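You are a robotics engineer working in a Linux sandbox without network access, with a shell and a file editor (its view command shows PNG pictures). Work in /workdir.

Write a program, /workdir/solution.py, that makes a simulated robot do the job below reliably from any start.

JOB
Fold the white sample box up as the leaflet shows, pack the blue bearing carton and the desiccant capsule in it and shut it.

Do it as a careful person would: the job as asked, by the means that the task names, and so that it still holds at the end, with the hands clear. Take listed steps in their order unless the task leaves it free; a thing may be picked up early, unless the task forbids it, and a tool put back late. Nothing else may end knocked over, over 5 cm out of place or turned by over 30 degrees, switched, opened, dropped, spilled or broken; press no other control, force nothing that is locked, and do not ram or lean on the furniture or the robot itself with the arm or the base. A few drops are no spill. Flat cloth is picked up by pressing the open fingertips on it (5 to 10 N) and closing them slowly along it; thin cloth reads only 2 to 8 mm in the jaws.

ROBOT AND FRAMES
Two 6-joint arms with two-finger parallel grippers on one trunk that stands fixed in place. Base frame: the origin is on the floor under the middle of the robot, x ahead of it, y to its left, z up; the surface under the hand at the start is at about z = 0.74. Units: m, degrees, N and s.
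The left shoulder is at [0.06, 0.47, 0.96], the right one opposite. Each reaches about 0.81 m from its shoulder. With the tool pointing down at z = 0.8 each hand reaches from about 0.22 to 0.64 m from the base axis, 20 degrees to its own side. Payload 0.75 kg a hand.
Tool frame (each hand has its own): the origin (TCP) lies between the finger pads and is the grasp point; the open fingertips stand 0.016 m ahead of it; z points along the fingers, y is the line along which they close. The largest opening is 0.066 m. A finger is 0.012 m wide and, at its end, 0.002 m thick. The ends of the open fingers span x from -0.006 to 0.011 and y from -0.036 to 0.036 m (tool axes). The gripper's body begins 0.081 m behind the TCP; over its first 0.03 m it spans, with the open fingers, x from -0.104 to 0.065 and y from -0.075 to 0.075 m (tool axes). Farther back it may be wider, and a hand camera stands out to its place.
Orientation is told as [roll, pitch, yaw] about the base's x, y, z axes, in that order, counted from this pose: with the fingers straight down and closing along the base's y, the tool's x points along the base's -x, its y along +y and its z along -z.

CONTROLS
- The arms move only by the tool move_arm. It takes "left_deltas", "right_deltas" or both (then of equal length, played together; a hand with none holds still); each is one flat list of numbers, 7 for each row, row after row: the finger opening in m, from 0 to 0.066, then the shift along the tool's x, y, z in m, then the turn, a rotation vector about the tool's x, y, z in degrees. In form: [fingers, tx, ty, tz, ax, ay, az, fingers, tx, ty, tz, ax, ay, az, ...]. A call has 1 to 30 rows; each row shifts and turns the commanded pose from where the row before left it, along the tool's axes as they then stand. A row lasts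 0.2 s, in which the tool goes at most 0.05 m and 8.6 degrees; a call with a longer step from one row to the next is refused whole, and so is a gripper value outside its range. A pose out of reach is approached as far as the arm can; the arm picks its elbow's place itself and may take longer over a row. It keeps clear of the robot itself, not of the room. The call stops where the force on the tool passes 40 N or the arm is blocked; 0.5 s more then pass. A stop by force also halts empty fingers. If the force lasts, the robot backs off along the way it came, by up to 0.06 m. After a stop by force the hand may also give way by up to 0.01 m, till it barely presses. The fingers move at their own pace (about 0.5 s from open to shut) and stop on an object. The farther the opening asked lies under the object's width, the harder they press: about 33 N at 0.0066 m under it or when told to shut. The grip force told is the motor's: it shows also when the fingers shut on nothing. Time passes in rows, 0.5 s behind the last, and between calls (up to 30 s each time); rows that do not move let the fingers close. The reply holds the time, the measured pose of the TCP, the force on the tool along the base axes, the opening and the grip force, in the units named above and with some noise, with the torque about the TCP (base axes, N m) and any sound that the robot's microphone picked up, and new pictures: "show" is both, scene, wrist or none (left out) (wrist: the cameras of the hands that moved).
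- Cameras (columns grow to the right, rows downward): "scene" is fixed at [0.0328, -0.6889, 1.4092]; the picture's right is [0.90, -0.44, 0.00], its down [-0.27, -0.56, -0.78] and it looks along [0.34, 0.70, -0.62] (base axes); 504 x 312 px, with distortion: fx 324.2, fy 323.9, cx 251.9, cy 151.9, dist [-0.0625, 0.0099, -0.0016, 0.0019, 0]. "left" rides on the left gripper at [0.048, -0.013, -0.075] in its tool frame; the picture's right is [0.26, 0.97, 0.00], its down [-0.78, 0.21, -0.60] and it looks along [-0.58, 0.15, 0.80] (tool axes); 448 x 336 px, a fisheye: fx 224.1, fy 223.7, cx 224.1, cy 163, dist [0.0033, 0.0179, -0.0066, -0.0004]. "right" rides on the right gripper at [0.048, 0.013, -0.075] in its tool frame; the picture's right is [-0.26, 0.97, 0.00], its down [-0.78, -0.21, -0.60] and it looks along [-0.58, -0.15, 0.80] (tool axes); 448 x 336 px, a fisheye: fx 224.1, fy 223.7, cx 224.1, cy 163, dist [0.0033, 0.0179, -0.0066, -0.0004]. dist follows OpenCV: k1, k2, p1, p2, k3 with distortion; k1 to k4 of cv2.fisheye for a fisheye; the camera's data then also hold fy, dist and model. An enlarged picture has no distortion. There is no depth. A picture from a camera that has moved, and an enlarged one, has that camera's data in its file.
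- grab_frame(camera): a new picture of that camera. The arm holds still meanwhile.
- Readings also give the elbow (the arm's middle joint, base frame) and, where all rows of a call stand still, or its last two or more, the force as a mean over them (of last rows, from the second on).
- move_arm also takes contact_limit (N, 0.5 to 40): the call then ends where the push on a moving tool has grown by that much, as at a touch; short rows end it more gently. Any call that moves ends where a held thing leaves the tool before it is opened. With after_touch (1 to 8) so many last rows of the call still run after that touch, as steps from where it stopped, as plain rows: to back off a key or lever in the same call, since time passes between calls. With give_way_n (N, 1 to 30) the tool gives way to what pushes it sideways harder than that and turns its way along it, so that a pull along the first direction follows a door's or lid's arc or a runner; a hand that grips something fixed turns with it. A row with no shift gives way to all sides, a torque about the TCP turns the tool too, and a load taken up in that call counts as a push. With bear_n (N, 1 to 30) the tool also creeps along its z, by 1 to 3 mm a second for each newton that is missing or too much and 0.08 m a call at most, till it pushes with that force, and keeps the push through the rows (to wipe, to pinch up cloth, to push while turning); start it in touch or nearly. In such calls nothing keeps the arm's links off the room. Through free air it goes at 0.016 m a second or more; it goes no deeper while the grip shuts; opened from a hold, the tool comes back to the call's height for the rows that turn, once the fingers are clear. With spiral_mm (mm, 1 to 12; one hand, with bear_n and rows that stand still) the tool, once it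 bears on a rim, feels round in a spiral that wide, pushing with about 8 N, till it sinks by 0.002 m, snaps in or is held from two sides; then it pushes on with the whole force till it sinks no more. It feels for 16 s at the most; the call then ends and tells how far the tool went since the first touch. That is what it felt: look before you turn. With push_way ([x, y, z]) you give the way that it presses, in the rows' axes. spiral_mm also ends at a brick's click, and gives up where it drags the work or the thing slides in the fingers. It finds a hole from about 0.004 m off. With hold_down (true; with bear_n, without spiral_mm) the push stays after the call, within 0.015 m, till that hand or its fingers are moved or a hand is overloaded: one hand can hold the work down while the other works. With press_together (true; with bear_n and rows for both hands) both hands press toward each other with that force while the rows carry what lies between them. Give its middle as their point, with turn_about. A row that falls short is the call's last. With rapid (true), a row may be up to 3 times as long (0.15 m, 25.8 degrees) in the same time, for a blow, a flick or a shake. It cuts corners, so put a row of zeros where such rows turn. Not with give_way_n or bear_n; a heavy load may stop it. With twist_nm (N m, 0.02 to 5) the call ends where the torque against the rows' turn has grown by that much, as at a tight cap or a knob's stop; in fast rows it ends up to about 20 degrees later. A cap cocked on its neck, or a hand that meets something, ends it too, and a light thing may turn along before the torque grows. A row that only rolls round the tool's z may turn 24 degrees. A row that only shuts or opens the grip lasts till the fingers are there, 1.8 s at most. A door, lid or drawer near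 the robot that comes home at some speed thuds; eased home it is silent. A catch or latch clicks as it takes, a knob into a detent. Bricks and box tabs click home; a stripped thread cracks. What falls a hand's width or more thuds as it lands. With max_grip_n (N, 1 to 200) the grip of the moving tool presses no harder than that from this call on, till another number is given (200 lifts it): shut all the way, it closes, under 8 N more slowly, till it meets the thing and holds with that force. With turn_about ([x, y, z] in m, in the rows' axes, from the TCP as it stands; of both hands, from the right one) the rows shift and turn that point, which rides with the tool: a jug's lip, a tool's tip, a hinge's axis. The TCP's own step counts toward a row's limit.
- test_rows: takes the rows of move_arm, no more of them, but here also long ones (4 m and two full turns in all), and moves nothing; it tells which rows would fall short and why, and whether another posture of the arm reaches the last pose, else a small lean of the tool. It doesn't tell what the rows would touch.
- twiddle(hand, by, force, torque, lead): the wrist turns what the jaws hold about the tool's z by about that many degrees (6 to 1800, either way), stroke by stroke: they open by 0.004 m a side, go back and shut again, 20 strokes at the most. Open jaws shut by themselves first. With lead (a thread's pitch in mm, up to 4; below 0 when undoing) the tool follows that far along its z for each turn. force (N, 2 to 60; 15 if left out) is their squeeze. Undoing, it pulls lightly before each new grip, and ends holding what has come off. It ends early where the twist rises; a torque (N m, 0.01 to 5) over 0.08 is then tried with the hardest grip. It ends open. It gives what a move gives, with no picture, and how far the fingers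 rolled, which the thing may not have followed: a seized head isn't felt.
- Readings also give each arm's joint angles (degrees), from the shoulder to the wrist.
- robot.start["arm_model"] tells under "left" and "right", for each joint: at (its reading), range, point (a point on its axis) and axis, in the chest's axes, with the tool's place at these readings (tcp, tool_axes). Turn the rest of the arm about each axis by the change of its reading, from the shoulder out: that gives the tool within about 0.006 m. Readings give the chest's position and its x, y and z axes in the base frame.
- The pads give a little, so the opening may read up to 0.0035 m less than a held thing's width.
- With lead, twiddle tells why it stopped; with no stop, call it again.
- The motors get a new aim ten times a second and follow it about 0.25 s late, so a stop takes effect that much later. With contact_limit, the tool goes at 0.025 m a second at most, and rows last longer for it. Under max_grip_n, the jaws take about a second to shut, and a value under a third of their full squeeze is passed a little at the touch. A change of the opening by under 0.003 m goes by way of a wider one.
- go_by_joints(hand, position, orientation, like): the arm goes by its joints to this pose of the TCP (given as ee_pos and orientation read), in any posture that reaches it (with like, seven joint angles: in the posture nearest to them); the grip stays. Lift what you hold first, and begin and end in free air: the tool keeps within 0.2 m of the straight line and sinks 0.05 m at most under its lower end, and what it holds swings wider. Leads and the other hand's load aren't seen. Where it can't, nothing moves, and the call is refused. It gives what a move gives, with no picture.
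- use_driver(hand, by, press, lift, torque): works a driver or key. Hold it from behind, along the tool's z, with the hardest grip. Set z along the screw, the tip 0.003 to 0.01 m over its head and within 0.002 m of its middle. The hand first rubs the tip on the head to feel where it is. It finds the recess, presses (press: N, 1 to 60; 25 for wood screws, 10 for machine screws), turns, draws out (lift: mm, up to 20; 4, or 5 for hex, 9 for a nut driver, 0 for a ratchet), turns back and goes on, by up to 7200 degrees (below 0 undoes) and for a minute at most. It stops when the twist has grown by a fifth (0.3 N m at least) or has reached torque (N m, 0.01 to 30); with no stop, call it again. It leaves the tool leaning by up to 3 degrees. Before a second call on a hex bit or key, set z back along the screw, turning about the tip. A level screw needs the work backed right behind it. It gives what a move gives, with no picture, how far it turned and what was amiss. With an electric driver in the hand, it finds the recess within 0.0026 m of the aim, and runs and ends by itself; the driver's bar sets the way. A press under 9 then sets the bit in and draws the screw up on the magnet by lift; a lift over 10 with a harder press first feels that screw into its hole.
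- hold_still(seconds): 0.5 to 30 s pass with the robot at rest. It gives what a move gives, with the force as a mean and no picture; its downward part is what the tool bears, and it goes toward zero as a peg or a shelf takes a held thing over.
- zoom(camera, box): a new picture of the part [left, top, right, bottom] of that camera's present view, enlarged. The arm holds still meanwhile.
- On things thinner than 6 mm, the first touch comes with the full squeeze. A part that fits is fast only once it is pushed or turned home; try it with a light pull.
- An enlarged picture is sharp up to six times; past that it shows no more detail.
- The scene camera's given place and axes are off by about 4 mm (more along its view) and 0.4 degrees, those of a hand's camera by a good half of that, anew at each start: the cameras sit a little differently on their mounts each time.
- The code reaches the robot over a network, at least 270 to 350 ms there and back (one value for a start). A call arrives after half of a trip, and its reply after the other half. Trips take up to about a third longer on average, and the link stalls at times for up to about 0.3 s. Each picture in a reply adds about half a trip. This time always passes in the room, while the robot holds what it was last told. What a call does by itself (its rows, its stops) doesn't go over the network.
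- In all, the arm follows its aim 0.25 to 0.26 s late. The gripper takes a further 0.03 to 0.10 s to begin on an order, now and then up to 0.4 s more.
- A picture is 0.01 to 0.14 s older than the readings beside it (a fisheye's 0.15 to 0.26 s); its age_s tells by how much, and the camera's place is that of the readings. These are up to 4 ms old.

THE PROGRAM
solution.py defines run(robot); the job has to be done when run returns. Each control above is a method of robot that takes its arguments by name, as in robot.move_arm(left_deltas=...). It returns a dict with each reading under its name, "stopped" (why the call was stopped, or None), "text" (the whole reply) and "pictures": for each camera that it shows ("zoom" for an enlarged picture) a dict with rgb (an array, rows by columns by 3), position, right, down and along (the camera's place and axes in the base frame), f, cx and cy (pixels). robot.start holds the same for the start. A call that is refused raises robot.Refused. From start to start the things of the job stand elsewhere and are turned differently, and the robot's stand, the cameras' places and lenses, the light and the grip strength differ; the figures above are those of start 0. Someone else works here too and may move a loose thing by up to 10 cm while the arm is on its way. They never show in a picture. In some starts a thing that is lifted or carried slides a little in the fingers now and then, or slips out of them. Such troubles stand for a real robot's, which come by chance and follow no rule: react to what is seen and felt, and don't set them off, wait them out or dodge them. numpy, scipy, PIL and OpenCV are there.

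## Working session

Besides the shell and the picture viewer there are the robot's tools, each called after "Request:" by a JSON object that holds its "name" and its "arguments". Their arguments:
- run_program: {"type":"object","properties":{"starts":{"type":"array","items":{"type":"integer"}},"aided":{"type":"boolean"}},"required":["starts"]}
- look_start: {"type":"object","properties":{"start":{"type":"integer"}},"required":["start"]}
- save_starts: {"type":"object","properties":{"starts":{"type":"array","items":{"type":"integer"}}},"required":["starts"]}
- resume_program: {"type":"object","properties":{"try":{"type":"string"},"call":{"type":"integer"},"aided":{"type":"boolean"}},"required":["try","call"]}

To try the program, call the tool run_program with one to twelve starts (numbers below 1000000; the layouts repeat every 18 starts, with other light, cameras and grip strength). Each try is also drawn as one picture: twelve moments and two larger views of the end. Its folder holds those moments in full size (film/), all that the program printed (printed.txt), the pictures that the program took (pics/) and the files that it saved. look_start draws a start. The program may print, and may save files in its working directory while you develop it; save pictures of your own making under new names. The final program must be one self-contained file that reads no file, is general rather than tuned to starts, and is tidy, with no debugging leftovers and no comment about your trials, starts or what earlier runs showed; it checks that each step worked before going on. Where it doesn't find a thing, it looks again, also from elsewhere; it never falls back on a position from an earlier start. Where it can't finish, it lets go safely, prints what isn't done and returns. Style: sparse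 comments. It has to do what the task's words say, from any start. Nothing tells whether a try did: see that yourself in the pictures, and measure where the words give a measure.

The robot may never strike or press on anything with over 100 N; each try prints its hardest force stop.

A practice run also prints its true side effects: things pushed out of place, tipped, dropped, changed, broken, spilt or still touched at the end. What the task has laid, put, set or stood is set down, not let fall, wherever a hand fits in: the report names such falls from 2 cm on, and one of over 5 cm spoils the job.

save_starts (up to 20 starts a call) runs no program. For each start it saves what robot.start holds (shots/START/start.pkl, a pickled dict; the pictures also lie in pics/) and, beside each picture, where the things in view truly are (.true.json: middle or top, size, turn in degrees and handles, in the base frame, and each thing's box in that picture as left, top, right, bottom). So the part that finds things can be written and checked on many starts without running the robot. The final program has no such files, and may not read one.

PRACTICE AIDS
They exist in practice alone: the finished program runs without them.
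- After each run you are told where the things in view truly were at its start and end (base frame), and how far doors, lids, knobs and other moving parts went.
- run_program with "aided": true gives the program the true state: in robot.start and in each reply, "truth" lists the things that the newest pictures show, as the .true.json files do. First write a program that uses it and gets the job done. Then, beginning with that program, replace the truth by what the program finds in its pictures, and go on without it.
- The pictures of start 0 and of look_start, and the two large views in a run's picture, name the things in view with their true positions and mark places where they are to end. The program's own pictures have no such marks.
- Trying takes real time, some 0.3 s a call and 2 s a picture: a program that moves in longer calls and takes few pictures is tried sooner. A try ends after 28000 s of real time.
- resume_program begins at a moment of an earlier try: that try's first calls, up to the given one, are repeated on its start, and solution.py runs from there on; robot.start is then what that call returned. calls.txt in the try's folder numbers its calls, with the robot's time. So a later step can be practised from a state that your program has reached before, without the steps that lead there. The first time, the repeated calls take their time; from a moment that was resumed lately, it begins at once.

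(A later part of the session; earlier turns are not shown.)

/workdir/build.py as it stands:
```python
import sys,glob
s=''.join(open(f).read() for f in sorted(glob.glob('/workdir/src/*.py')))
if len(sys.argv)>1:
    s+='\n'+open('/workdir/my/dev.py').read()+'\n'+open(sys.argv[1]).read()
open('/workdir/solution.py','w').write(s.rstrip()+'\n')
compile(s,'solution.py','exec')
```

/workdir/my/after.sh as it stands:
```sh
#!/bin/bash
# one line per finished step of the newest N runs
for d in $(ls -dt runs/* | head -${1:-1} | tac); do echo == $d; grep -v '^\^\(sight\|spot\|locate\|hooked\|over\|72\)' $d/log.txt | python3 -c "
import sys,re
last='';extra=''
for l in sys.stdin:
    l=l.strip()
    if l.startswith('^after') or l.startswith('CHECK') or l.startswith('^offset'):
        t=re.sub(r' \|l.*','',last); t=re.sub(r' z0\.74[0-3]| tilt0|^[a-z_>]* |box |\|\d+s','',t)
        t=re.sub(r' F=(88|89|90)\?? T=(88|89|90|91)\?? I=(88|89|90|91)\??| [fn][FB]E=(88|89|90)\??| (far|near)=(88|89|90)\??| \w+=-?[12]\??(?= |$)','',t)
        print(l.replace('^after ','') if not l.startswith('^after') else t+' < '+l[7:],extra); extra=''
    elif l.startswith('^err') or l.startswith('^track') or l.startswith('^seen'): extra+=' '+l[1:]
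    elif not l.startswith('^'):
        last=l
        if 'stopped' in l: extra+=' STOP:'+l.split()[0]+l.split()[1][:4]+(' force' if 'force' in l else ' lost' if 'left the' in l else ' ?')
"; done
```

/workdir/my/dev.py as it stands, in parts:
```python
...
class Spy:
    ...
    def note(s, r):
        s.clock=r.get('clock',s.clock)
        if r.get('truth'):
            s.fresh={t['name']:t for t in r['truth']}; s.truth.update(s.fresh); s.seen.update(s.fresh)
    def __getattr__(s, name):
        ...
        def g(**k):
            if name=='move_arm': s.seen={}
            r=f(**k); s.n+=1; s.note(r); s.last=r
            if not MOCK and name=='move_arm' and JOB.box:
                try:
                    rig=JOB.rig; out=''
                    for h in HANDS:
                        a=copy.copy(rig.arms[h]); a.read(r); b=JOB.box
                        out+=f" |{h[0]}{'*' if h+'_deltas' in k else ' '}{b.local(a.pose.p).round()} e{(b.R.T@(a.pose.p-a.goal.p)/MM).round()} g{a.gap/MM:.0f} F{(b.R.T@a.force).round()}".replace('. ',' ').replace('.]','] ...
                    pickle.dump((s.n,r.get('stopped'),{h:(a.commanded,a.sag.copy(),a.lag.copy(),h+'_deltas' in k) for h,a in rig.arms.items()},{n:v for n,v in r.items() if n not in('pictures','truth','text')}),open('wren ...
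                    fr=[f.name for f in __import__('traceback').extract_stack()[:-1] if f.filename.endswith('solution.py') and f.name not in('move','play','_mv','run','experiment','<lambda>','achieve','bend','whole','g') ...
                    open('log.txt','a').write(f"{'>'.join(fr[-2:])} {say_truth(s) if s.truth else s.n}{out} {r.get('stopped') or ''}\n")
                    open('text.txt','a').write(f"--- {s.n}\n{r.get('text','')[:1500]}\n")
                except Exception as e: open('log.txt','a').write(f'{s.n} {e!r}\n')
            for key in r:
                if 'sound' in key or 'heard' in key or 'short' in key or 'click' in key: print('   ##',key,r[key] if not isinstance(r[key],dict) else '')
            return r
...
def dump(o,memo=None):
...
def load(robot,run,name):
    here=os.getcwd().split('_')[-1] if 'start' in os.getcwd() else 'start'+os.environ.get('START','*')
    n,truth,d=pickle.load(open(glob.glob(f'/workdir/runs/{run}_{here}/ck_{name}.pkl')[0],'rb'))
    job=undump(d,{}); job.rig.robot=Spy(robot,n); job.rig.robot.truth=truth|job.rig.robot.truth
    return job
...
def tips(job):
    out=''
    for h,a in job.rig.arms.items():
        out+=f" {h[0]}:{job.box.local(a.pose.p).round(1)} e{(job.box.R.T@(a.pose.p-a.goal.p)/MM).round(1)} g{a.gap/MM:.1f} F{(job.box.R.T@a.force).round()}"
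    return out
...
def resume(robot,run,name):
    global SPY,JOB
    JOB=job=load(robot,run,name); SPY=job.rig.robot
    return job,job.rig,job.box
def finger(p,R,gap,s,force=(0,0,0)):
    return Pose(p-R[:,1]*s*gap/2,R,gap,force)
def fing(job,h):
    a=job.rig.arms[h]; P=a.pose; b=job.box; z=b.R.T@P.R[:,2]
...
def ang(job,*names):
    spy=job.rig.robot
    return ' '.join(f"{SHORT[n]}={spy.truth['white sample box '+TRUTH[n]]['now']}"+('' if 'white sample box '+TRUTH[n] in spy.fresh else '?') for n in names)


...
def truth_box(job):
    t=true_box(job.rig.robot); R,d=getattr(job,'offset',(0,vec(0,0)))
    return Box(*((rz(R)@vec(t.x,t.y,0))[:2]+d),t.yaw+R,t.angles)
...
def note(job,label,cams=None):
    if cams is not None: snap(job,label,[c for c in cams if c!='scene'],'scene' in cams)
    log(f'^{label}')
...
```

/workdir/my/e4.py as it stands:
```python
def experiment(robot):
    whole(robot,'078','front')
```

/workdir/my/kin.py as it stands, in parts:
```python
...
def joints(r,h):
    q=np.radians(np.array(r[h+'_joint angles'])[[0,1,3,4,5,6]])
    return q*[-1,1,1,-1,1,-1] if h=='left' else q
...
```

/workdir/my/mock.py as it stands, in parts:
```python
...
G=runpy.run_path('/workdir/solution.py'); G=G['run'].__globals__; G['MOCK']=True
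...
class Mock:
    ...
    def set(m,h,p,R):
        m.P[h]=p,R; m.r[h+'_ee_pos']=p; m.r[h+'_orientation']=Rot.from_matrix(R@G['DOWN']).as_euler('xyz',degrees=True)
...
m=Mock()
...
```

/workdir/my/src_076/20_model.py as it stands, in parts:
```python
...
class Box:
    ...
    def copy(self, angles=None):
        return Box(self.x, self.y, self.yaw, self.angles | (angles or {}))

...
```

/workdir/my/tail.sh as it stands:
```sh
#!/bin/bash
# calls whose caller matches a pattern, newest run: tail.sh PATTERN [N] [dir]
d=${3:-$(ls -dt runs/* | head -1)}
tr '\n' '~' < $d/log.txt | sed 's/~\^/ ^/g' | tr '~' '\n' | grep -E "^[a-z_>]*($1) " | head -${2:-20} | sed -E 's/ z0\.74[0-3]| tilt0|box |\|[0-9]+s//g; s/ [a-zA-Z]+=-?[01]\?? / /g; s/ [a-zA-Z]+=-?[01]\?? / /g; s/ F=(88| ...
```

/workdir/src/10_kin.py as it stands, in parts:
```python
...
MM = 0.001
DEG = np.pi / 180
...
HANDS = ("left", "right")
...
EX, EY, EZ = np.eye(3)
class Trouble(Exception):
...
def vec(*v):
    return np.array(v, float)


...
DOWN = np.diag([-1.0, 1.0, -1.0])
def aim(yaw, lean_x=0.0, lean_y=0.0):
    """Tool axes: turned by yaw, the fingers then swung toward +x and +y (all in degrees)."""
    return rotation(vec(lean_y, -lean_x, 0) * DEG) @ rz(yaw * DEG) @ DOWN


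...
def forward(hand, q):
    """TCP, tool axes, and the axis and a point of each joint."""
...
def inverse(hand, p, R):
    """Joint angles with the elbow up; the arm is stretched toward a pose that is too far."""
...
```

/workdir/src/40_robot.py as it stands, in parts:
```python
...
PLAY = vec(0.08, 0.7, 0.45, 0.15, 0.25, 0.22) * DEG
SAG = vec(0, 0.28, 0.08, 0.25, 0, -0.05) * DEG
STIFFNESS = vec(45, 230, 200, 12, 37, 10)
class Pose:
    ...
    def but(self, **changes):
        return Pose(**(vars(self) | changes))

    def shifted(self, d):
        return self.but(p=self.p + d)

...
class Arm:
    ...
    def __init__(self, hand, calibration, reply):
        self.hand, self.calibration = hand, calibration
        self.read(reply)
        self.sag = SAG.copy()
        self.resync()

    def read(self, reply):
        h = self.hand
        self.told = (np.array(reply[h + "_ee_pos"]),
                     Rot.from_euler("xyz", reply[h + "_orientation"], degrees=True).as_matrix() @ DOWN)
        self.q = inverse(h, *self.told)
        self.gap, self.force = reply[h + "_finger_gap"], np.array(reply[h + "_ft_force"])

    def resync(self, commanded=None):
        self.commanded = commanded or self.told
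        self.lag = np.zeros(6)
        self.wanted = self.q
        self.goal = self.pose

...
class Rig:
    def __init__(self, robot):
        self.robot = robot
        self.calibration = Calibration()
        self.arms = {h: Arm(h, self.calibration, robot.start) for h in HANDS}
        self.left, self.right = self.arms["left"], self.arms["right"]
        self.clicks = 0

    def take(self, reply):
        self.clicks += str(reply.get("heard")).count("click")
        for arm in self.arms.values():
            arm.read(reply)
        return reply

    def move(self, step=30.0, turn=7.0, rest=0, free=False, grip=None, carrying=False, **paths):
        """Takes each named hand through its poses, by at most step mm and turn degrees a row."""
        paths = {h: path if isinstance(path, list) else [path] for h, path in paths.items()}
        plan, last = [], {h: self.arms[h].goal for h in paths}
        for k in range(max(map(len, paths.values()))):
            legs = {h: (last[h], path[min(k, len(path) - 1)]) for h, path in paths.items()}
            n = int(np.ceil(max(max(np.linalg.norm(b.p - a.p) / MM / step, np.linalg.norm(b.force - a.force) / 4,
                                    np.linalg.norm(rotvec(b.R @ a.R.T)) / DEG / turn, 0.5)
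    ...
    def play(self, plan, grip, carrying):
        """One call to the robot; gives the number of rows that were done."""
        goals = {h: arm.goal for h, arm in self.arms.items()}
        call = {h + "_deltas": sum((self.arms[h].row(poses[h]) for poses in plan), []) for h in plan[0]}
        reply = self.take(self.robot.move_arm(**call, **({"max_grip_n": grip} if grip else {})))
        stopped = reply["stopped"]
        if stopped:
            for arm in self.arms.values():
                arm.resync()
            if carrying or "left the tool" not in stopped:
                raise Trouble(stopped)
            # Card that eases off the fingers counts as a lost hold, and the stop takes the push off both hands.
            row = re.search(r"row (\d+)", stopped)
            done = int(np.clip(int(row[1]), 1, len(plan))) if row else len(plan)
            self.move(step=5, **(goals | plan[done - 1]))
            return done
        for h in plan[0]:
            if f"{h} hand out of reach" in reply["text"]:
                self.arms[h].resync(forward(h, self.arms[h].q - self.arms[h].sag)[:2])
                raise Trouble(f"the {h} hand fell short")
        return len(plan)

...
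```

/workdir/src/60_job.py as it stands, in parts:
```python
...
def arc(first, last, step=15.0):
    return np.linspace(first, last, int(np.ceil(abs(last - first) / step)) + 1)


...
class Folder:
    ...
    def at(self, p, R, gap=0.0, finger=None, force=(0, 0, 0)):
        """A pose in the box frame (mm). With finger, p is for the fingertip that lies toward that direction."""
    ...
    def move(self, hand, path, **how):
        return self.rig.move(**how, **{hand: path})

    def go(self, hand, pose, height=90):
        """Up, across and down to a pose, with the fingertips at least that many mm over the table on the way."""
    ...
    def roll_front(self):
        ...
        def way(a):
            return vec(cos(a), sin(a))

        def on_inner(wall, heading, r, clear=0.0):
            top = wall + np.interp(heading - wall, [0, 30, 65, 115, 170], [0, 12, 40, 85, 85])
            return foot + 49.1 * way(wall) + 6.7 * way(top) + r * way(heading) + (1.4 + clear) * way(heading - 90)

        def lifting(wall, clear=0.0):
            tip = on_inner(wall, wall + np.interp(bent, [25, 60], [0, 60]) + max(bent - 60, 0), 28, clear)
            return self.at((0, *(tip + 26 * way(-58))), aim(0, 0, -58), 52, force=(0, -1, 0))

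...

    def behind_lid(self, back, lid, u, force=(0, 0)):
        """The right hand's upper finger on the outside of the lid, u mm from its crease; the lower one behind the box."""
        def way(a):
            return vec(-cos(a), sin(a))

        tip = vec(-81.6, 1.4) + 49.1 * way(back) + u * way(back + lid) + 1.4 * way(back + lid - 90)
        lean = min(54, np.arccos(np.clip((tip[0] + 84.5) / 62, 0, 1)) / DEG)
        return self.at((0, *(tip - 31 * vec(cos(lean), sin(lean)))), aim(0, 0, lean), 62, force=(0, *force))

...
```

```bash
cd /workdir
cat > my/wr.py <<'E'
import sys,pickle,glob,numpy as np
exec(''.join(open(f).read() for f in sorted(glob.glob('/workdir/src/[1-4]*.py'))))
np.set_printoptions(suppress=True,precision=2,linewidth=200)
def recs(d):
    f=open(d+'/wrench.pkl','rb')
    while True:
        try: yield pickle.load(f)
        except EOFError: return
D=[]
for d in sys.argv[1:]:
    for n,stopped,arms,r in recs(d):
        for h,(cmd,sag,lag,moved) in arms.items():
            told=(np.array(r[h+'_ee_pos']),Rot.from_euler('xyz',r[h+'_orientation'],degrees=True).as_matrix()@DOWN)
            q=inverse(h,*told); qc=inverse(h,*cmd); p,R,ax,pt=forward(h,q)
            tau=np.cross(ax,p-pt)@np.array(r[h+'_ft_force'])+ax@np.array(r[h+'_torque'])
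            D.append((n,h,bool(stopped),moved,(q-qc)/DEG,tau))
            if len(sys.argv)==2 and moved: print(n,h[0],int(bool(stopped)),(q-qc)/DEG,tau/STIFFNESS/DEG)
pickle.dump(D,open('/tmp/wr.pkl','wb'))
E
python3 my/wr.py runs/084_start11; python3 my/wr.py runs/086_start11
```

```text
284 l 0 [-0.08  0.42 -0.7   0.26  0.16 -0.31] [ 0.77  0.91  1.79  0.98  7.76 -0.17]
285 l 0 [-0.22  1.44 -3.51  0.17  1.55 -0.02] [ 0.36 -0.62 -0.56  0.46 -1.03  0.11]
286 l 0 [-0.19  2.15 -3.73  0.13  1.65  0.03] [-0.14 -0.6  -1.    0.01 -3.78 -0.07]
288 l 0 [-0.25  1.03 -3.02  0.08  1.55 -0.21] [ 0.22 -0.73 -0.59 -0.12 -0.75 -0.23]
289 l 0 [-0.18  2.99 -2.88  0.06  1.39 -0.25] [-0.19 -0.35 -1.65 -0.18 -7.93 -0.14]
290 l 0 [-0.19  1.74 -2.23  0.18  0.84 -0.27] [-0.15 -0.54 -1.19  0.44 -4.62  0.21]
291 l 0 [-0.17  0.63 -2.36 -0.1   0.83  0.17] [-0.13 -0.59 -0.47 -0.42 -0.79 -0.41]
292 l 0 [-0.1   1.6  -2.04  0.1   1.1   0.15] [0.43 0.57 1.08 0.51 3.86 0.17]
293 l 0 [ 0.05  2.65 -1.84  0.37  1.03  0.39] [ 0.92  0.81  0.44  1.55 -0.38  0.33]
294 l 0 [-0.19  2.99 -2.16  0.43  1.32  0.06] [ 0.23  1.01  0.48  0.33 -0.89  0.  ]
295 l 0 [-0.29  1.58 -2.16  0.21  0.93  0.09] [ 0.07 -0.53 -1.16  0.95 -4.47  0.49]
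296 l 0 [-0.25  0.61 -1.95  0.16  0.6   0.02] [-0.19 -0.46 -0.07 -0.9   0.9  -0.14]
297 l 0 [-0.25  2.2  -1.11  0.49  0.41 -0.19] [-0.11 -0.11 -1.24  0.55 -6.38  0.09]
284 l 0 [-0.28 -0.36 -0.38 -0.18 -0.42 -0.57] [-0.8  -0.17 -1.43 -1.37 -6.83 -0.32]
285 l 0 [-0.41 -2.18 -0.31  0.06 -0.14 -0.38] [-0.53 -0.73 -0.66 -0.13 -0.76  0.11]
286 l 0 [-0.51 -2.01 -0.56  0.28 -0.13 -0.36] [ 0.13 -0.6  -0.52  0.65 -0.48  0.16]
288 l 0 [-0.46 -1.9  -0.62  0.24  0.02 -0.37] [ 0.23 -0.67 -0.59  0.25 -0.66 -0.29]
289 l 0 [-0.37 -2.14 -0.53  0.22  0.31 -0.27] [ 0.15 -0.81  0.13  0.28  2.77 -0.02]
290 l 0 [-0.37 -3.22 -1.18 -0.07  0.33 -0.25] [ 0.22 -2.06 -0.46  0.    3.36 -0.3 ]
291 l 0 [-0.36 -4.32 -1.61 -0.34  0.01 -0.26] [-0.74 -4.09 -2.9  -1.38 -2.19 -0.31]
292 l 0 [-0.58 -2.34 -1.19 -0.21 -0.54 -0.45] [-0.57 -1.49 -1.27 -0.67 -1.95 -0.35]
293 l 0 [-0.45 -0.86 -0.58  0.04 -0.31 -0.29] [-0.28 -0.31 -0.9   0.51 -3.2   0.29]
294 l 0 [-0.23 -0.18  0.46  0.04 -0.51 -0.01] [-0.07  0.7   0.12 -0.69 -1.78 -0.2 ]
295 l 0 [-0.29 -1.17 -0.27 -0.1  -0.34 -0.04] [-1.17 -0.38 -1.06 -0.55 -3.77  0.52]
296 l 0 [-0.31 -4.9  -2.18 -0.51 -0.51 -0.1 ] [-0.33 -3.83 -2.02 -1.34  1.21 -0.38]
297 l 0 [-0.31 -0.05  0.46  0.15 -0.6  -0.14] [-0.43  1.01  0.53 -0.01 -0.68  0.34]
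```

```bash
cd /workdir; cat > my/e3.py <<'E'
def experiment(robot):
    job,rig,box=resume(robot,'078','front'); SPY.n=279
    for a in rig.arms.values(): a.read(robot.start); a.resync()
    job.box=truth_box(job)
    def st(l): print(l,SPY.clock,ang(job,'front','top','inner'),tips(job))
    st('start'); r=robot.start
    for h in HANDS:
        was=r
        r=rig.take(SPY.go_by_joints(hand=h,position=r[h+'_ee_pos'],orientation=r[h+'_orientation'],like=r[h+'_joint angles']))
        print(r['stopped'],r['text'][-200:],np.subtract(r[h+'_ee_pos'],was[h+'_ee_pos'])/MM); st(h)
    job.move('left',rig.left.goal.shifted(EZ*.05).but(gap=.05),rest=1); st('up')
    job.move('left',job.at((0,100,90),aim(0),30),rest=1); st('free')
    job.move('left',job.at((0,100,75),aim(0),30),rest=1); st('free')
    job.move('right',rig.right.goal.shifted(EZ*.05),rest=1); st('up')
    job.move('right',rig.right.goal.shifted(-EZ*.02),rest=1); st('dn')
E
python3 build.py my/e3.py
```

```text
(no output)
```

Request:
{"name": "resume_program", "arguments": {"try": "082_start11", "call": 279, "aided": true}}

```text
start 11: the program ran to its end; ended at 644 s after 7 calls; force stops 0; side effects: sample box inner is still touched; picture: runs/087_start11/film.png
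truly, at the start (base frame, m): white sample box middle [0.308, -0.089, 0.741], turned 149.0 degrees; blue bearing carton middle [0.284, 0.296, 0.75], turned -74.0 degrees; white sample box inside top [0.307, -0.091, 0.743], turned 149.0 degrees; desiccant capsule middle [0.35, 0.212, 0.75], turned 27.0 degrees; white sample box inner wall middle [0.391, 0.049, 0.741], turned to 0.0 degrees (shut 90.0, open 0.0); white sample box right front ear middle [0.277, 0.055, 0.741], turned to -0.0 degrees (shut 90.0, open 0.0); white sample box left side middle [0.395, -0.141, 0.741], turned to -0.0 degrees (shut 90.0, open 0.0); white sample box wall top middle [0.377, 0.026, 0.741], turned to -0.0 degrees (shut 90.0, open 0.0); white sample box front wall middle [0.363, 0.002, 0.741], turned to -0.0 degrees (shut 90.0, open 0.0); white sample box back wall middle [0.254, -0.18, 0.741], turned to -0.0 degrees (shut 90.0, open 0.0); white sample box left front ear middle [0.45, -0.049, 0.741], turned to -0.0 degrees (shut 90.0, open 0.0); white sample box left back ear middle [0.341, -0.232, 0.741], turned to 0.0 degrees (shut 90.0, open 0.0); leaflet middle [0.589, -0.087, 0.873], turned -91.0 degrees; white sample box right side middle [0.221, -0.037, 0.741], turned to -0.0 degrees (shut 90.0, open 0.0); white sample box right back ear middle [0.167, -0.128, 0.741], turned to 0.0 degrees (shut 90.0, open 0.0); white sample box lid middle [0.202, -0.267, 0.741], turned to 0.0 degrees (shut 90.0, open 0.0)
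truly, at the end (base frame, m): white sample box middle [0.355, -0.062, 0.741], turned -179.0 degrees; blue bearing carton middle [0.441, 0.196, 0.75], turned 1.0 degrees; white sample box inside top [0.356, -0.064, 0.743], turned -179.0 degrees; desiccant capsule middle [0.53, 0.198, 0.75], turned 27.0 degrees; white sample box inner wall middle [0.354, 0.029, 0.798], turned to 43.3 degrees (shut 90.0, open 0.0); white sample box wall top middle [0.354, 0.05, 0.782], turned to 54.8 degrees (shut 90.0, open 0.0); white sample box front wall middle [0.354, 0.035, 0.76], turned to 49.5 degrees (shut 90.0, open 0.0); white sample box back wall middle [0.357, -0.168, 0.742], turned to 0.0 degrees (shut 90.0, open 0.0); white sample box left front ear middle [0.404, 0.021, 0.769], turned to 82.7 degrees (shut 90.0, open 0.0); white sample box right front ear middle [0.306, 0.016, 0.768], turned to 89.3 degrees (shut 90.0, open 0.0); white sample box left side middle [0.435, -0.061, 0.766], turned to 84.0 degrees (shut 90.0, open 0.0); white sample box right side middle [0.278, -0.063, 0.766], turned to 87.0 degrees (shut 90.0, open 0.0); white sample box left back ear middle [0.447, -0.164, 0.765], turned to -22.9 degrees (shut 90.0, open 0.0); white sample box right back ear middle [0.263, -0.164, 0.765], turned to -36.3 degrees (shut 90.0, open 0.0); white sample box lid middle [0.359, -0.269, 0.742], turned to -0.0 degrees (shut 90.0, open 0.0); white sample box left lid wing middle [0.45, -0.271, 0.742], turned to 0.1 degrees (shut 90.0, open 0.0)
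truly, parts that move: white sample box inner wall turns from 90 (shut) to 0 (open) degrees: 0 at the start, 0 to 80.3 on the way, 43.3 at the end; white sample box right front ear turns from 90 (shut) to 0 (open) degrees: -0 at the start, -0 to 91.2 on the way, 89.3 at the end; white sample box left side turns from 90 (shut) to 0 (open) degrees: -0 at the start, -0 to 90.2 on the way, 84 at the end; white sample box wall top turns from 90 (shut) to 0 (open) degrees: -0 at the start, -0 to 97.7 on the way, 54.8 at the end; white sample box front wall turns from 90 (shut) to 0 (open) degrees: -0 at the start, -0 to 90.4 on the way, 49.5 at the end; white sample box back wall turns from 90 (shut) to 0 (open) degrees: -0 at the start, -0 to 0.3 on the way, 0 at the end; white sample box left front ear turns from 90 (shut) to 0 (open) degrees: -0 at the start, -0 to 94.9 on the way, 82.7 at the end; white sample box left back ear turns from 90 (shut) to 0 (open) degrees: 0 at the start, -22.9 to 0 on the way, -22.9 at the end
start 633.4 F=85.0 T=64.9 I=48.8  l:[ 0.9 76.  40.4] e[0. 0. 0.] g28.9 F[-1.  0.  5.] r:[ -2.8 -43.5   3.9] e[0. 0. 0.] g0.0 F[ 1. -0.  2.]
None ght_joint angles: [40.4, 33.9, 0.0, 110.8, 60.5, 24.8, -13.3]
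right_elbow: [0.2249, -0.3318, 1.1776]
chest position: [0.0001, 0.0, 0.96]
chest axes: [[1.0, 0.0, 0.0], [0.0, 1.0, 0.0], [0.0, 0.0, 1.0]] [-0.7  0.7 -1.5]
left 635.1 F=84.0 T=62.0 I=57.8  l:[ 0.1 76.7 38.9] e[-0.7  0.7 -1.5] g28.9 F[-5.  3.  6.] r:[ -3.2 -43.    4. ] e[-0.4  0.5  0.1] g0.0 F[0. 0. 1.]
None ght_joint angles: [40.4, 34.0, 0.0, 110.8, 60.5, 24.8, -13.2]
right_elbow: [0.2249, -0.3318, 1.1776]
chest position: [0.0001, 0.0, 0.96]
chest axes: [[1.0, 0.0, 0.0], [0.0, 1.0, 0.0], [0.0, 0.0, 1.0]] [-0.1  0.  -0.3]
right 636.2 F=84.0 T=62.3 I=58.1  l:[ 0.1 76.7 38.8] e[-0.8  0.7 -1.6] g28.5 F[-5.  4.  7.] r:[ -3.3 -43.    3.7] e[-0.5  0.5 -0.2] g0.0 F[-0. -0.  6.]
up 637.6 F=51.0 T=50.8 I=41.3  l:[-2.5 79.6 77.7] e[ -3.4   3.6 -12.7] g50.3 F[ 1. -0. -7.] r:[ -3.3 -43.2   3.5] e[-0.5  0.3 -0.4] g0.0 F[-1. -0.  6.]
free 640.0 F=51.0 T=50.8 I=41.3  l:[ -3.4 102.   80.8] e[-3.4  2.  -9.2] g30.7 F[-10.  16.   0.] r:[ -3.3 -43.2   3.5] e[-0.5  0.3 -0.4] g0.0 F[-1. -1.  8.]
free 641.3 F=49.7 T=54.6 I=43.4  l:[ -2.8 101.5  66. ] e[-2.8  1.5 -9. ] g30.7 F[ 2. -4.  6.] r:[ -3.3 -43.2   3.5] e[-0.5  0.3 -0.4] g0.0 F[-1. -1.  8.]
up 642.7 F=49.5 T=54.5 I=43.3  l:[ -2.9 101.7  65.5] e[-2.9  1.7 -9.5] g30.7 F[ 2. -3.  4.] r:[ -6.2 -48.5  43.2] e[ -3.4  -5.  -10.7] g0.0 F[ 2.  2. -8.]
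dn 643.9 F=49.5 T=54.8 I=43.3  l:[ -3.1 102.2  65. ] e[ -3.1   2.2 -10. ] g30.7 F[ 1. -3.  4.] r:[ -4.4 -48.2  24.3] e[-1.6 -4.6 -9.6] g0.0 F[0. 1. 4.]
```

```bash
cd /workdir; python3 - <<'E'
s=open('src/60_job.py').read()
a=s.index('        def lifting(wall, clear=0.0):'); b=s.index('    def behind_lid(')
new='''        def by_inner(wall, clear=0.0):
            tip = on_inner(wall, wall + np.interp(bent, [25, 60], [0, 60]), 28, clear)
            return self.at((0, *(tip + 26 * way(-58))), aim(0, 0, -58), 52, force=(0, -1, 0))

        def by_front(wall, gap=66):
            tip = foot + 36 * way(wall) + 1.4 * way(wall - 90)
            return self.at((0, *(tip - gap / 2 * way(-56))), aim(0, 0, -56), gap, force=(0, -1.5, 0))

        def jaws(heading, r, lean, wall, inward, down):
            """One fingertip on the inner wall, r mm from its crease; the other just outside the front wall."""
            tip = on_inner(wall, heading, r)
            outer = way(min(wall, 88) - 90)
            gap = min(66, ((foot - tip) @ outer + 1.4) / (way(-lean) @ outer))
            return self.at((0, *(tip + way(-lean) * gap / 2)), aim(0, 0, -lean), gap, force=(0, -inward, -down))

        start = max(self.box.angles["front"], 42)
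        if bent < 55:
            self.go("left", by_inner(start).shifted(self.box.R @ vec(0, 55, 5 + bent / 4) * MM), height=75)
            self.move("left", [by_inner(start, 8)] + [by_inner(a) for a in arc(start, 90)], step=10)
            path = [jaws(130, 36, 55, 92, 2.3, 2.8), jaws(150, 40, 48, 92, 1.6, 2.8), jaws(148, 26, 48, 90, 1, 3),
                    jaws(148, 12, 48, 90, 1, 5)]
        else:
            self.go("left", by_front(start - 12).shifted(self.box.R @ vec(0, 55, 28) * MM), height=75)
            self.move("left", [by_front(a) for a in arc(start - 12, 88)], step=10)
            path = [by_front(88, gap) for gap in (56, 46, 38)]
        # Pressed close to the two creases, the card bends at the upper one; pressed far out, at the inner one.
        self.move("left", path + [jaws(165, 12, 46, 90, 1, 8), jaws(190, 12, 42, 90, 1, 9)], step=3.5, turn=3)
        self.note("top")
        self.move("left", [jaws(182, 28, 30, 88, 1, 3), jaws(185, 42, 20, 88, 1, 3), jaws(203, 42, 12, 88, 1, 3),
                           jaws(222, 42, 5, 89, 0, 3), jaws(240, 43, 0, 90, 0, 3)], step=4, turn=3)
        self.note("down")

    def pinch_front(self):
        """Squeezes the inner wall home by its lower edge, then works it down till its tabs click in their slots."""
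        def pose(gap, z, down=0.0):
            return self.at((0, 83.5 - max(gap, 10) / 2, z), aim(0), gap, force=(0, 0, -down))

        for down in (3, 7, 0):
            self.move("left", [pose(29, 5, down)] * 3 + [pose(gap, 6) for gap in (24, 20, 15, 0)], step=4, rest=2)
            self.note("pinched")
            if self.rig.left.gap < 0.012:
                break
        else:
            self.move("left", [self.at((0, 72, z), aim(0), 66) for z in (10, 10, 10, 60)], step=10)
            self.box.angles.update(front=52, top=45, inner=45)
            raise Trouble("the inner wall does not come home")
        for down in (16, 20, 20):
            self.move("left", [pose(13, 6), pose(13, 19), pose(13, 17)] + [pose(0, 17)] * 3 + [pose(0, 17, down)] * 3
                      + [pose(7, 17, 10)] * 3, step=5)
            self.note(f"worked down {self.rig.clicks}")
            if self.rig.clicks >= 2:
                break
        self.move("left", [self.at((0, 78, z), aim(0), 26) for z in (10, 66)], step=15)
        self.box.angles.update(front=90, top=80, inner=100)

    def seat_tabs(self):
        def pose(z, force=0.0):
            return self.at((0, 76.5, z), aim(90), force=(0, 0, -force))

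        self.go("left", pose(62), height=66)
        self.move("left", [pose(53)] + [pose(52, f) for f in arc(3, 18, 2.5)], step=4, rest=1)
        self.note("seated")
        self.move("left", [pose(52), pose(70)], step=10)
        self.box.angles.update(top=90, inner=90)

'''
open('src/60_job.py','w').write(s[:a]+new+s[b:])

s=open('src/40_robot.py').read()
s=s.replace('''        self.read(reply)
        self.sag = SAG.copy()
        self.resync()
''','''        self.read(reply)
        self.sag = SAG.copy()
''')
s=s.replace('''        self.told = (np.array(reply[h + "_ee_pos"]),
                     Rot.from_euler("xyz", reply[h + "_orientation"], degrees=True).as_matrix() @ DOWN)
        self.q = inverse(h, *self.told)
        self.gap, self.force = reply[h + "_finger_gap"], np.array(reply[h + "_ft_force"])

    def resync(self, commanded=None):
        self.commanded = commanded or self.told
        self.lag = np.zeros(6)
''','''        R = Rot.from_euler("xyz", reply[h + "_orientation"], degrees=True).as_matrix() @ DOWN
        self.q, self.readings = inverse(h, np.array(reply[h + "_ee_pos"]), R), reply[h + "_joint angles"]
        self.gap, self.force = reply[h + "_finger_gap"], np.array(reply[h + "_ft_force"])

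    def resync(self, commanded):
        self.commanded = commanded
        self.lag = np.zeros(6)
''')
s=s.replace('''        self.clicks = 0

    def take(''','''        self.clicks = 0
        self.anchor()

    def anchor(self):
        """Commands the poses that the arms stand in; at the start and after a stop it is not known what they aim at."""
        for h, arm in self.arms.items():
            p, R = forward(h, arm.q - arm.sag)[:2]
            try:
                self.take(self.robot.go_by_joints(hand=h, position=p.tolist(), like=list(arm.readings),
                                                  orientation=Rot.from_matrix(R @ DOWN).as_euler("xyz", degrees=True).tolist()))
            except self.robot.Refused:
                p, R = forward(h, arm.q)[:2]
            arm.resync((p, R))

    def take(''')
s=s.replace('''            for arm in self.arms.values():
                arm.resync()
            if carrying''','''            self.anchor()
            if carrying''')
s=s.replace('''                self.arms[h].resync(forward(h, self.arms[h].q - self.arms[h].sag)[:2])
''','''                self.anchor()
''')
s=s.replace("SAG = vec(0, 0.28, 0.08, 0.25, 0, -0.05) * DEG","SAG = vec(0, 1.1, 0.4, 0.25, 0.2, -0.05) * DEG")
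open('src/40_robot.py','w').write(s)
s=open('my/dev.py').read()
s=s.replace("""                    pickle.dump((s.n,r.get('stopped'),{h""","""                    pickle.dump((s.n,([f.name for f in __import__('traceback').extract_stack()],r.get('stopped')),{h""")
open('my/dev.py','w').write(s)
E
sed -n 1,200p my/mock.py | head -70
```

```text
# kinematic dry run with clearances: python3 my/mock.py START
import sys,pickle,json,runpy,os,inspect,numpy as np,mujoco,cv2
from scipy.spatial.transform import Rotation as Rot
from scipy.spatial import ConvexHull
os.makedirs('/tmp/mock',exist_ok=True); os.chdir('/tmp/mock')
G=runpy.run_path('/workdir/solution.py'); G=G['run'].__globals__; G['MOCK']=True
s=int(sys.argv[1]); os.environ['START']=str(s); H=G['HANDS']; blk=G['block']; LIM=float(os.environ.get('LIM',12))
parts={}; LX=float(os.environ.get('LX',.52))
for h in H:
    for n,p in zip('f+ f- root+ root- rail motor wrist bracket strut lens'.split(),G['hand_parts'](h,0)): parts[h[0]+':'+n]=p
    parts[h[0]+':fore']=blk(-.03,.32,-.04,.04,-.035,.035)
for n in G['NAMES']: o=G['PANELS'][n][3]; parts['b:'+n]=np.r_[np.c_[o,0*o[:,0]-.0014],np.c_[o,0*o[:,0]+.0014]]
parts['w:plate']=blk(-.1,.18,-.7,.7,.80,.833); parts['w:table']=blk(.17,1,-.8,.8,.6,.74)
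parts['w:leaflet']=np.array([(x,y,z) for y in(-.4,.15) for x,z in((LX,.74),(LX+.193,.74),(LX+.13,1.005))])
xml='<mujoco><asset>'+''.join(f'<mesh name="{n}" vertex="{" ".join(map(str,p.ravel()))}"/>' for n,p in parts.items())+'</asset><worldbody>'+''.join(f'<body mocap="true"><geom type="mesh" mesh="{n}"/></body>' for n in parts)+'</worldbody></mujoco>'
M=mujoco.MjModel.from_xml_string(xml); D=mujoco.MjData(M); N=list(parts); ID={n:i for i,n in enumerate(N)}; PL={n:(np.eye(3),np.zeros(3)) for n in N}
def put(n,R,p): PL[n]=(R,p); D.mocap_pos[ID[n]]=p; D.mocap_quat[ID[n]]=np.roll(Rot.from_matrix(R).as_quat(),1)
def place(job,gaps):
    for h in H:
        q=job.rig.arms[h].q+job.rig.calibration.offsets(h); p,R,ax,pt=G['forward'](h,q)
        for n in N:
            if n[0]==h[0] and n[2:]!='fore': put(n,R,p+R[:,1]*gaps[h]/2*{'+':1,'-':-1}.get(n[-1],0))
        a=G['unit'](pt[3]-pt[2]); put(h[0]+':fore',np.array([a,ax[1],np.cross(a,ax[1])]).T,pt[2])
    if job.box:
        for n,(R,t) in job.box.frames().items(): put('b:'+n,R,t)
    mujoco.mj_kinematics(M,D)
def pairs(hs):
    L=[n for n in N if n[0]=='l']; R=[n for n in N if n[0]=='r']; B=[n for n in N if n[0]=='b']; A=[n for n in L+R if n[0] in [h[0] for h in hs]]; body=[n for n in A if n[2:] not in('f+','f-')]
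    return {'hands':[(a,b) for a in L for b in R],'plate':[(a,'w:plate') for a in A],'leaflet':[(a,'w:leaflet') for a in A],'table':[(a,'w:table') for a in body],'box':[(a,b) for a in body for b in B]}
def dist(a,b):
    i,j=ID[a],ID[b]
    if np.linalg.norm(D.geom_xpos[i]-D.geom_xpos[j])>M.geom_rbound[i]+M.geom_rbound[j]+.03: return 30
    d=mujoco.mj_geomDistance(M,D,i,j,.03,None)*1000
    return 30 if d==0 else d
PICS=[]
def draw(job,label):
    ims=[]; c=job.box.at(0,-30,70)
    for az,el in ((180,8),(125,35)):
        d=G['rz'](np.radians(az-180))@np.array([np.cos(np.radians(el)),0,-np.sin(np.radians(el))]); r=G['unit'](np.cross(d,[0,0,1])); V=np.array([r,np.cross(d,r),d]); F=[]
        for n in N:
            if n[0]=='w' or n[2:]=='fore': continue
            R,p=PL[n]; P=(parts[n]@R.T+p-c)@V.T; hl=ConvexHull(P)
            for t,e in zip(hl.simplices,hl.equations):
                if e[2]<0: F.append((P[t,2].mean()+.2*(n=='b:floor'),P[t,:2],np.array({'l':(200,120,60),'r':(60,120,200),'b':(235,235,235)}[n[0]])*(.45+.55*abs(e[:3]@[.3,.6,.74]))))
        im=np.full((260,400,3),255,np.uint8)
        for _,P,col in sorted(F,key=lambda f:-f[0]): cv2.fillConvexPoly(im,np.rint((P*800+(200,160))*8).astype(np.int32),col.tolist(),cv2.LINE_AA,3)
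        cv2.putText(im,label,(3,14),0,.5,(0,0,255),1); ims.append(im)
    PICS.append(np.hstack(ims))
def caller():
    return '<'.join(f'{f.function}:{f.lineno}' for f in inspect.stack(0)[2:] if f.filename.endswith('solution.py') and f.function not in('move','play','_mv','g','run','experiment','<lambda>','achieve','bend','whole'))
class Mock:
    class Refused(Exception): pass
    def __init__(m):
        m.start=pickle.load(open(f'/workdir/shots/{s}/start.pkl','rb'))
        m.truth=list({t['name']:t for c in ['scene','left','right'] for t in json.load(open(f'/workdir/shots/{s}/pics/000_{c}.true.json'))['things']}.values())
        m.start['truth']=m.truth; m.r={k:v for k,v in m.start.items() if k!='pictures'}; m.r['stopped']=None; m.r['text']=''
        m.P={h:(np.array(m.r[h+'_ee_pos']),Rot.from_euler('xyz',m.r[h+'_orientation'],degrees=True).as_matrix()@G['DOWN']) for h in H}
    def set(m,h,p,R):
        m.P[h]=p,R; m.r[h+'_ee_pos']=p; m.r[h+'_orientation']=Rot.from_matrix(R@G['DOWN']).as_euler('xyz',degrees=True)
    def move_arm(m,**k):
        hs=[h for h in H if h+'_deltas' in k]; rows={h:np.reshape(k[h+'_deltas'],(-1,7)) for h in hs}; job=G['JOB']; best={}; PP=pairs(hs); jump=0; lim=99
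        for i in range(len(rows[hs[0]])):
            for h in hs:
                p,R=m.P[h]; row=rows[h][i]; m.set(h,p+R@row[1:4],R@G['rotation'](np.radians(row[4:]))); m.r[h+'_finger_gap']=row[0]
                a=job.rig.arms[h]; q0=a.q; a.read(m.r); jump=max(jump,np.abs(a.q-q0).max()); J=G['JOINT_RANGE']; mg=np.degrees(np.minimum(a.q-J[:,0],J[:,1]-a.q))
                if mg.min()<best.get('joint',(LIM*.7,))[0]: best['joint']=(mg.min(),h,f'q{mg.argmin()+1}')
            place(job,{h:m.r[h+'_finger_gap'] for h in H})
            for key,pp in PP.items():
                d=min((dist(a,b),a,b) for a,b in pp)
                if d[0]<best.get(key,(LIM,))[0]: best[key]=d
```

```bash
cd /workdir; python3 - <<'E'
s=open('my/mock.py').read()
s=s.replace("    def move_arm(m,**k):","""    def go_by_joints(m,hand,position,orientation,like):
        m.set(hand,np.array(position),Rot.from_euler('xyz',orientation,degrees=True).as_matrix()@G['DOWN']); return m.r
    def move_arm(m,**k):""")
s=s.replace("s=int(sys.argv[1]);","G['SAG'][:]=0; s=int(sys.argv[1]);")
open('my/mock.py','w').write(s)
s=open('my/dev.py').read()
s=s.replace("""SPY=job.rig.robot
    return job,job.rig,job.box""","""SPY=job.rig.robot
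    if not hasattr(job.rig.left,'readings'):
        for a in job.rig.arms.values(): a.read(robot.start); a.sag=SAG.copy()
        job.rig.anchor()
    return job,job.rig,job.box""")
open('my/dev.py','w').write(s)
E
python3 build.py my/e4.py
```

```text
(no output)
```

Request:
{"name": "resume_program", "arguments": {"try": "078_start11", "call": 257, "aided": true}}

```text
start 11: the program ran to its end; ended at 951 s after 145 calls; force stops 0; side effects: none; picture: runs/088_start11/film.png
truly, at the start (base frame, m): white sample box middle [0.308, -0.089, 0.741], turned 149.0 degrees; blue bearing carton middle [0.284, 0.296, 0.75], turned -74.0 degrees; white sample box inside top [0.307, -0.091, 0.743], turned 149.0 degrees; desiccant capsule middle [0.35, 0.212, 0.75], turned 27.0 degrees; white sample box inner wall middle [0.391, 0.049, 0.741], turned to 0.0 degrees (shut 90.0, open 0.0); white sample box right front ear middle [0.277, 0.055, 0.741], turned to -0.0 degrees (shut 90.0, open 0.0); white sample box left side middle [0.395, -0.141, 0.741], turned to -0.0 degrees (shut 90.0, open 0.0); white sample box wall top middle [0.377, 0.026, 0.741], turned to -0.0 degrees (shut 90.0, open 0.0); white sample box front wall middle [0.363, 0.002, 0.741], turned to -0.0 degrees (shut 90.0, open 0.0); white sample box back wall middle [0.254, -0.18, 0.741], turned to -0.0 degrees (shut 90.0, open 0.0); white sample box left front ear middle [0.45, -0.049, 0.741], turned to -0.0 degrees (shut 90.0, open 0.0); white sample box left back ear middle [0.341, -0.232, 0.741], turned to 0.0 degrees (shut 90.0, open 0.0); leaflet middle [0.589, -0.087, 0.873], turned -91.0 degrees; white sample box right side middle [0.221, -0.037, 0.741],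 turned to -0.0 degrees (shut 90.0, open 0.0); white sample box right back ear middle [0.167, -0.128, 0.741], turned to 0.0 degrees (shut 90.0, open 0.0); white sample box lid middle [0.202, -0.267, 0.741], turned to 0.0 degrees (shut 90.0, open 0.0)
truly, at the end (base frame, m): white sample box middle [0.357, -0.06, 0.741], turned -177.0 degrees; white sample box wall top middle [0.352, 0.019, 0.79], turned to 91.1 degrees (shut 90.0, open 0.0); white sample box front wall middle [0.352, 0.022, 0.766], turned to 89.4 degrees (shut 90.0, open 0.0); white sample box lid flap middle [0.353, 0.011, 0.768], turned to 85.7 degrees (shut 90.0, open 0.0); white sample box inner wall middle [0.353, 0.015, 0.766], turned to 88.7 degrees (shut 90.0, open 0.0); white sample box right lid wing middle [0.286, -0.068, 0.77], turned to 92.3 degrees (shut 90.0, open 0.0); white sample box right side middle [0.28, -0.064, 0.766], turned to 89.4 degrees (shut 90.0, open 0.0); white sample box lid middle [0.358, -0.067, 0.789], turned to 93.4 degrees (shut 90.0, open 0.0); white sample box left side middle [0.434, -0.055, 0.766], turned to 89.4 degrees (shut 90.0, open 0.0); white sample box back wall middle [0.362, -0.142, 0.766], turned to 87.5 degrees (shut 90.0, open 0.0); leaflet middle [0.592, -0.086, 0.873], turned -90.0 degrees
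truly, parts that move: white sample box inner wall turns from 90 (shut) to 0 (open) degrees: 0 at the start, 0 to 109.2 on the way, 88.7 at the end; white sample box right front ear turns from 90 (shut) to 0 (open) degrees: -0 at the start, -0 to 90.8 on the way, 89.6 at the end; white sample box left side turns from 90 (shut) to 0 (open) degrees: -0 at the start, -0 to 90.2 on the way, 89.4 at the end; white sample box wall top turns from 90 (shut) to 0 (open) degrees: -0 at the start, -0 to 97.4 on the way, 91.1 at the end; white sample box front wall turns from 90 (shut) to 0 (open) degrees: -0 at the start, -0 to 90.6 on the way, 89.4 at the end; white sample box back wall turns from 90 (shut) to 0 (open) degrees: -0 at the start, -0 to 90.5 on the way, 87.5 at the end; white sample box left front ear turns from 90 (shut) to 0 (open) degrees: -0 at the start, -0 to 90.1 on the way, 89.6 at the end; white sample box left back ear turns from 90 (shut) to 0 (open) degrees: 0 at the start, -22.9 to 168.5 on the way, 89.4 at the end
   ## heard click, click
DONE
```

```bash
cd /workdir; my/tail.sh 'roll_front|pinch_front|seat_tabs' 10; my/after.sh 1
```

```text
roll_front [263] 0.353 -0.063 1.1 F=80 T=10 I=18 far=82 near=87 |l*[1 96 63] e[1 -0 0] g51 F[-7 7 4] 
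roll_front [264] 0.354 -0.064 1.1 F=86 T=80 I=41 |l*[-0 77 37] e[-0 4 -5] g30 F[-4 5 10] ^top
roll_front [265] 0.354 -0.064 1.1 F=90 T=97 I=53 nFE=91 |l*[-1 69 12] e[-1 1 -3] g32 F[-5 6 5] ^down
pinch_front [266] 0.354 -0.064 1.1 F=90 T=71 I=109 |l*[-1 79 4] e[-1 0 -2] g8 F[11 -17 -4] ^pinched
pinch_front [267] 0.353 -0.063 1.7 F=90 T=79 I=101 |l*[-1 80 13] e[-1 1 -4] g9 F[-5 7 2] ^worked down 0
pinch_front [268] 0.353 -0.063 1.5 F=90 T=81 I=99 |l*[-2 80 11] e[-2 1 -6] g9 F[6 -11 1] ^worked down 2
pinch_front [269] 0.353 -0.063 1.7 F=90 T=81 I=98 |l*[-1 79 61] e[-1 1 -5] g26 F[-0 1 -7] 
seat_tabs [271] 0.354 -0.063 1.7 |l*[-0 77 52] e[-0 0 -0] g0 F[5 -8 25] ^seated
seat_tabs [272] 0.354 -0.063 1.7 |l*[-1 77 65] e[-1 1 -5] g0 F[-1 0 -8] 
== runs/088_start11
[273] 0.354 -0.063 1.7 fBE=-23 nBE=-36 < roll the front wall till its tabs click 
CHECKPOINT rolled call 276 
[283] 0.355 -0.063 1.1 nBE=-36 < fold the far back ear 
[290] 0.355 -0.063 1.1 < fold the near back ear 
CHECKPOINT back ears call 293 
[299] 0.356 -0.062 1.7 L=8 < lift the lid's edge 
[308] 0.356 -0.062 2.3 B=29 L=13 < raise the back wall 
CHECKPOINT back call 311 
[316] 0.356 -0.063 1.7 B=29 L=12 fW=69? < fold the far wing 
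[324] 0.352 -0.065 -1.7 B=30 L=12 fW=92? < fold the far wing in 
[332] 0.353 -0.064 -1.1 B=29 L=9 Fl=-9 fW=92? nW=66 < fold the near wing 
[340] 0.358 -0.062 2.9 B=27 L=12 Fl=-8 fW=92? nW=93 < fold the near wing in 
[348] 0.358 -0.062 2.9 B=19 L=12 Fl=54 fW=92? nW=93 < fold the flap 
CHECKPOINT lid call 351 
[369] 0.358 -0.063 2.9 B=19 L=12 Fl=54 fW=92 nW=93 < pack the carton 
[384] 0.358 -0.063 2.9 B=19 L=12 Fl=54 fW=92 nW=93 < pack the capsule 
CHECKPOINT packed call 385 
[399] 0.357 -0.060 3.4 B=88 L=93 Fl=86 fW=91 nW=92 < shut the lid 
CHECKPOINT shut call 402 
```

```bash
cd /workdir; cp -r src my/src_088; cat > my/wr.py <<'E'
import sys,pickle,glob,numpy as np
exec(''.join(open(f).read() for f in sorted(glob.glob('/workdir/src/[1-4]*.py'))))
np.set_printoptions(suppress=True,precision=2,linewidth=200)
def recs(d):
    f=open(d+'/wrench.pkl','rb')
    while True:
        try: yield pickle.load(f)
        except EOFError: return
for d in sys.argv[1:]:
  for hand in HANDS:
    D=[]
    for n,(stack,stopped),arms,r in recs(d):
        cmd,sag,lag,moved=arms[hand]; h=hand
        if moved and not stopped and ('go' in stack or stack[-4]=='survey'):
            told=(np.array(r[h+'_ee_pos']),Rot.from_euler('xyz',r[h+'_orientation'],degrees=True).as_matrix()@DOWN)
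            q=inverse(h,*told); qc=inverse(h,*cmd); p,R,ax,pt=forward(h,q)
            lever=np.cross(ax,pt[3]+R[:,2]*.1-pt)@-EZ
            D.append(np.r_[(q-qc+lag)/DEG,lever,sag/DEG,lag/PLAY])
    D=np.array(D); print(d,hand,len(D),'mean',D[:,:6].mean(0),'sd',D[:,:6].std(0),'sd after learning',(D[:,:6]-D[:,12:18]).std(0))
    for j in range(6):
        A=np.c_[np.ones(len(D)),D[:,6+j]*(j>0 and j<5),D[:,18+j]]; x=np.linalg.lstsq(A,D[:,j],rcond=None)[0]; print('  ',j,x,(A@x-D[:,j]).std().round(2))
E
python3 my/wr.py runs/088_start11
```

```text
runs/088_start11 left 13 mean [ 0.03  1.04  0.23  0.21  0.14 -0.22] sd [0.11 0.21 0.26 0.26 0.2  0.25] sd after learning [0.11 0.24 0.3  0.28 0.23 0.3 ]
   0 [0.02 0.   0.02] 0.11
   1 [ 0.06  2.13 -0.14] 0.15
   2 [ 1.82 -7.63  0.51] 0.25
   3 [ 0.    4.69 -0.1 ] 0.24
   4 [0.21 5.94 0.14] 0.15
   5 [-0.21  0.   -0.02] 0.25
runs/088_start11 right 20 mean [ 0.08  0.8   0.38 -0.33 -0.06  0.35] sd [0.16 0.3  0.25 0.77 0.27 0.72] sd after learning [0.17 0.32 0.23 0.8  0.21 0.77]
   0 [ 0.08  0.   -0.06] 0.15
   1 [-0.07  2.31  0.21] 0.18
   2 [0.09 1.19 0.07] 0.22
   3 [ -1.61 -32.34  -0.07] 0.62
   4 [ 0.17  7.9  -0.05] 0.2
   5 [ 0.29  0.   -0.13] 0.71
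```

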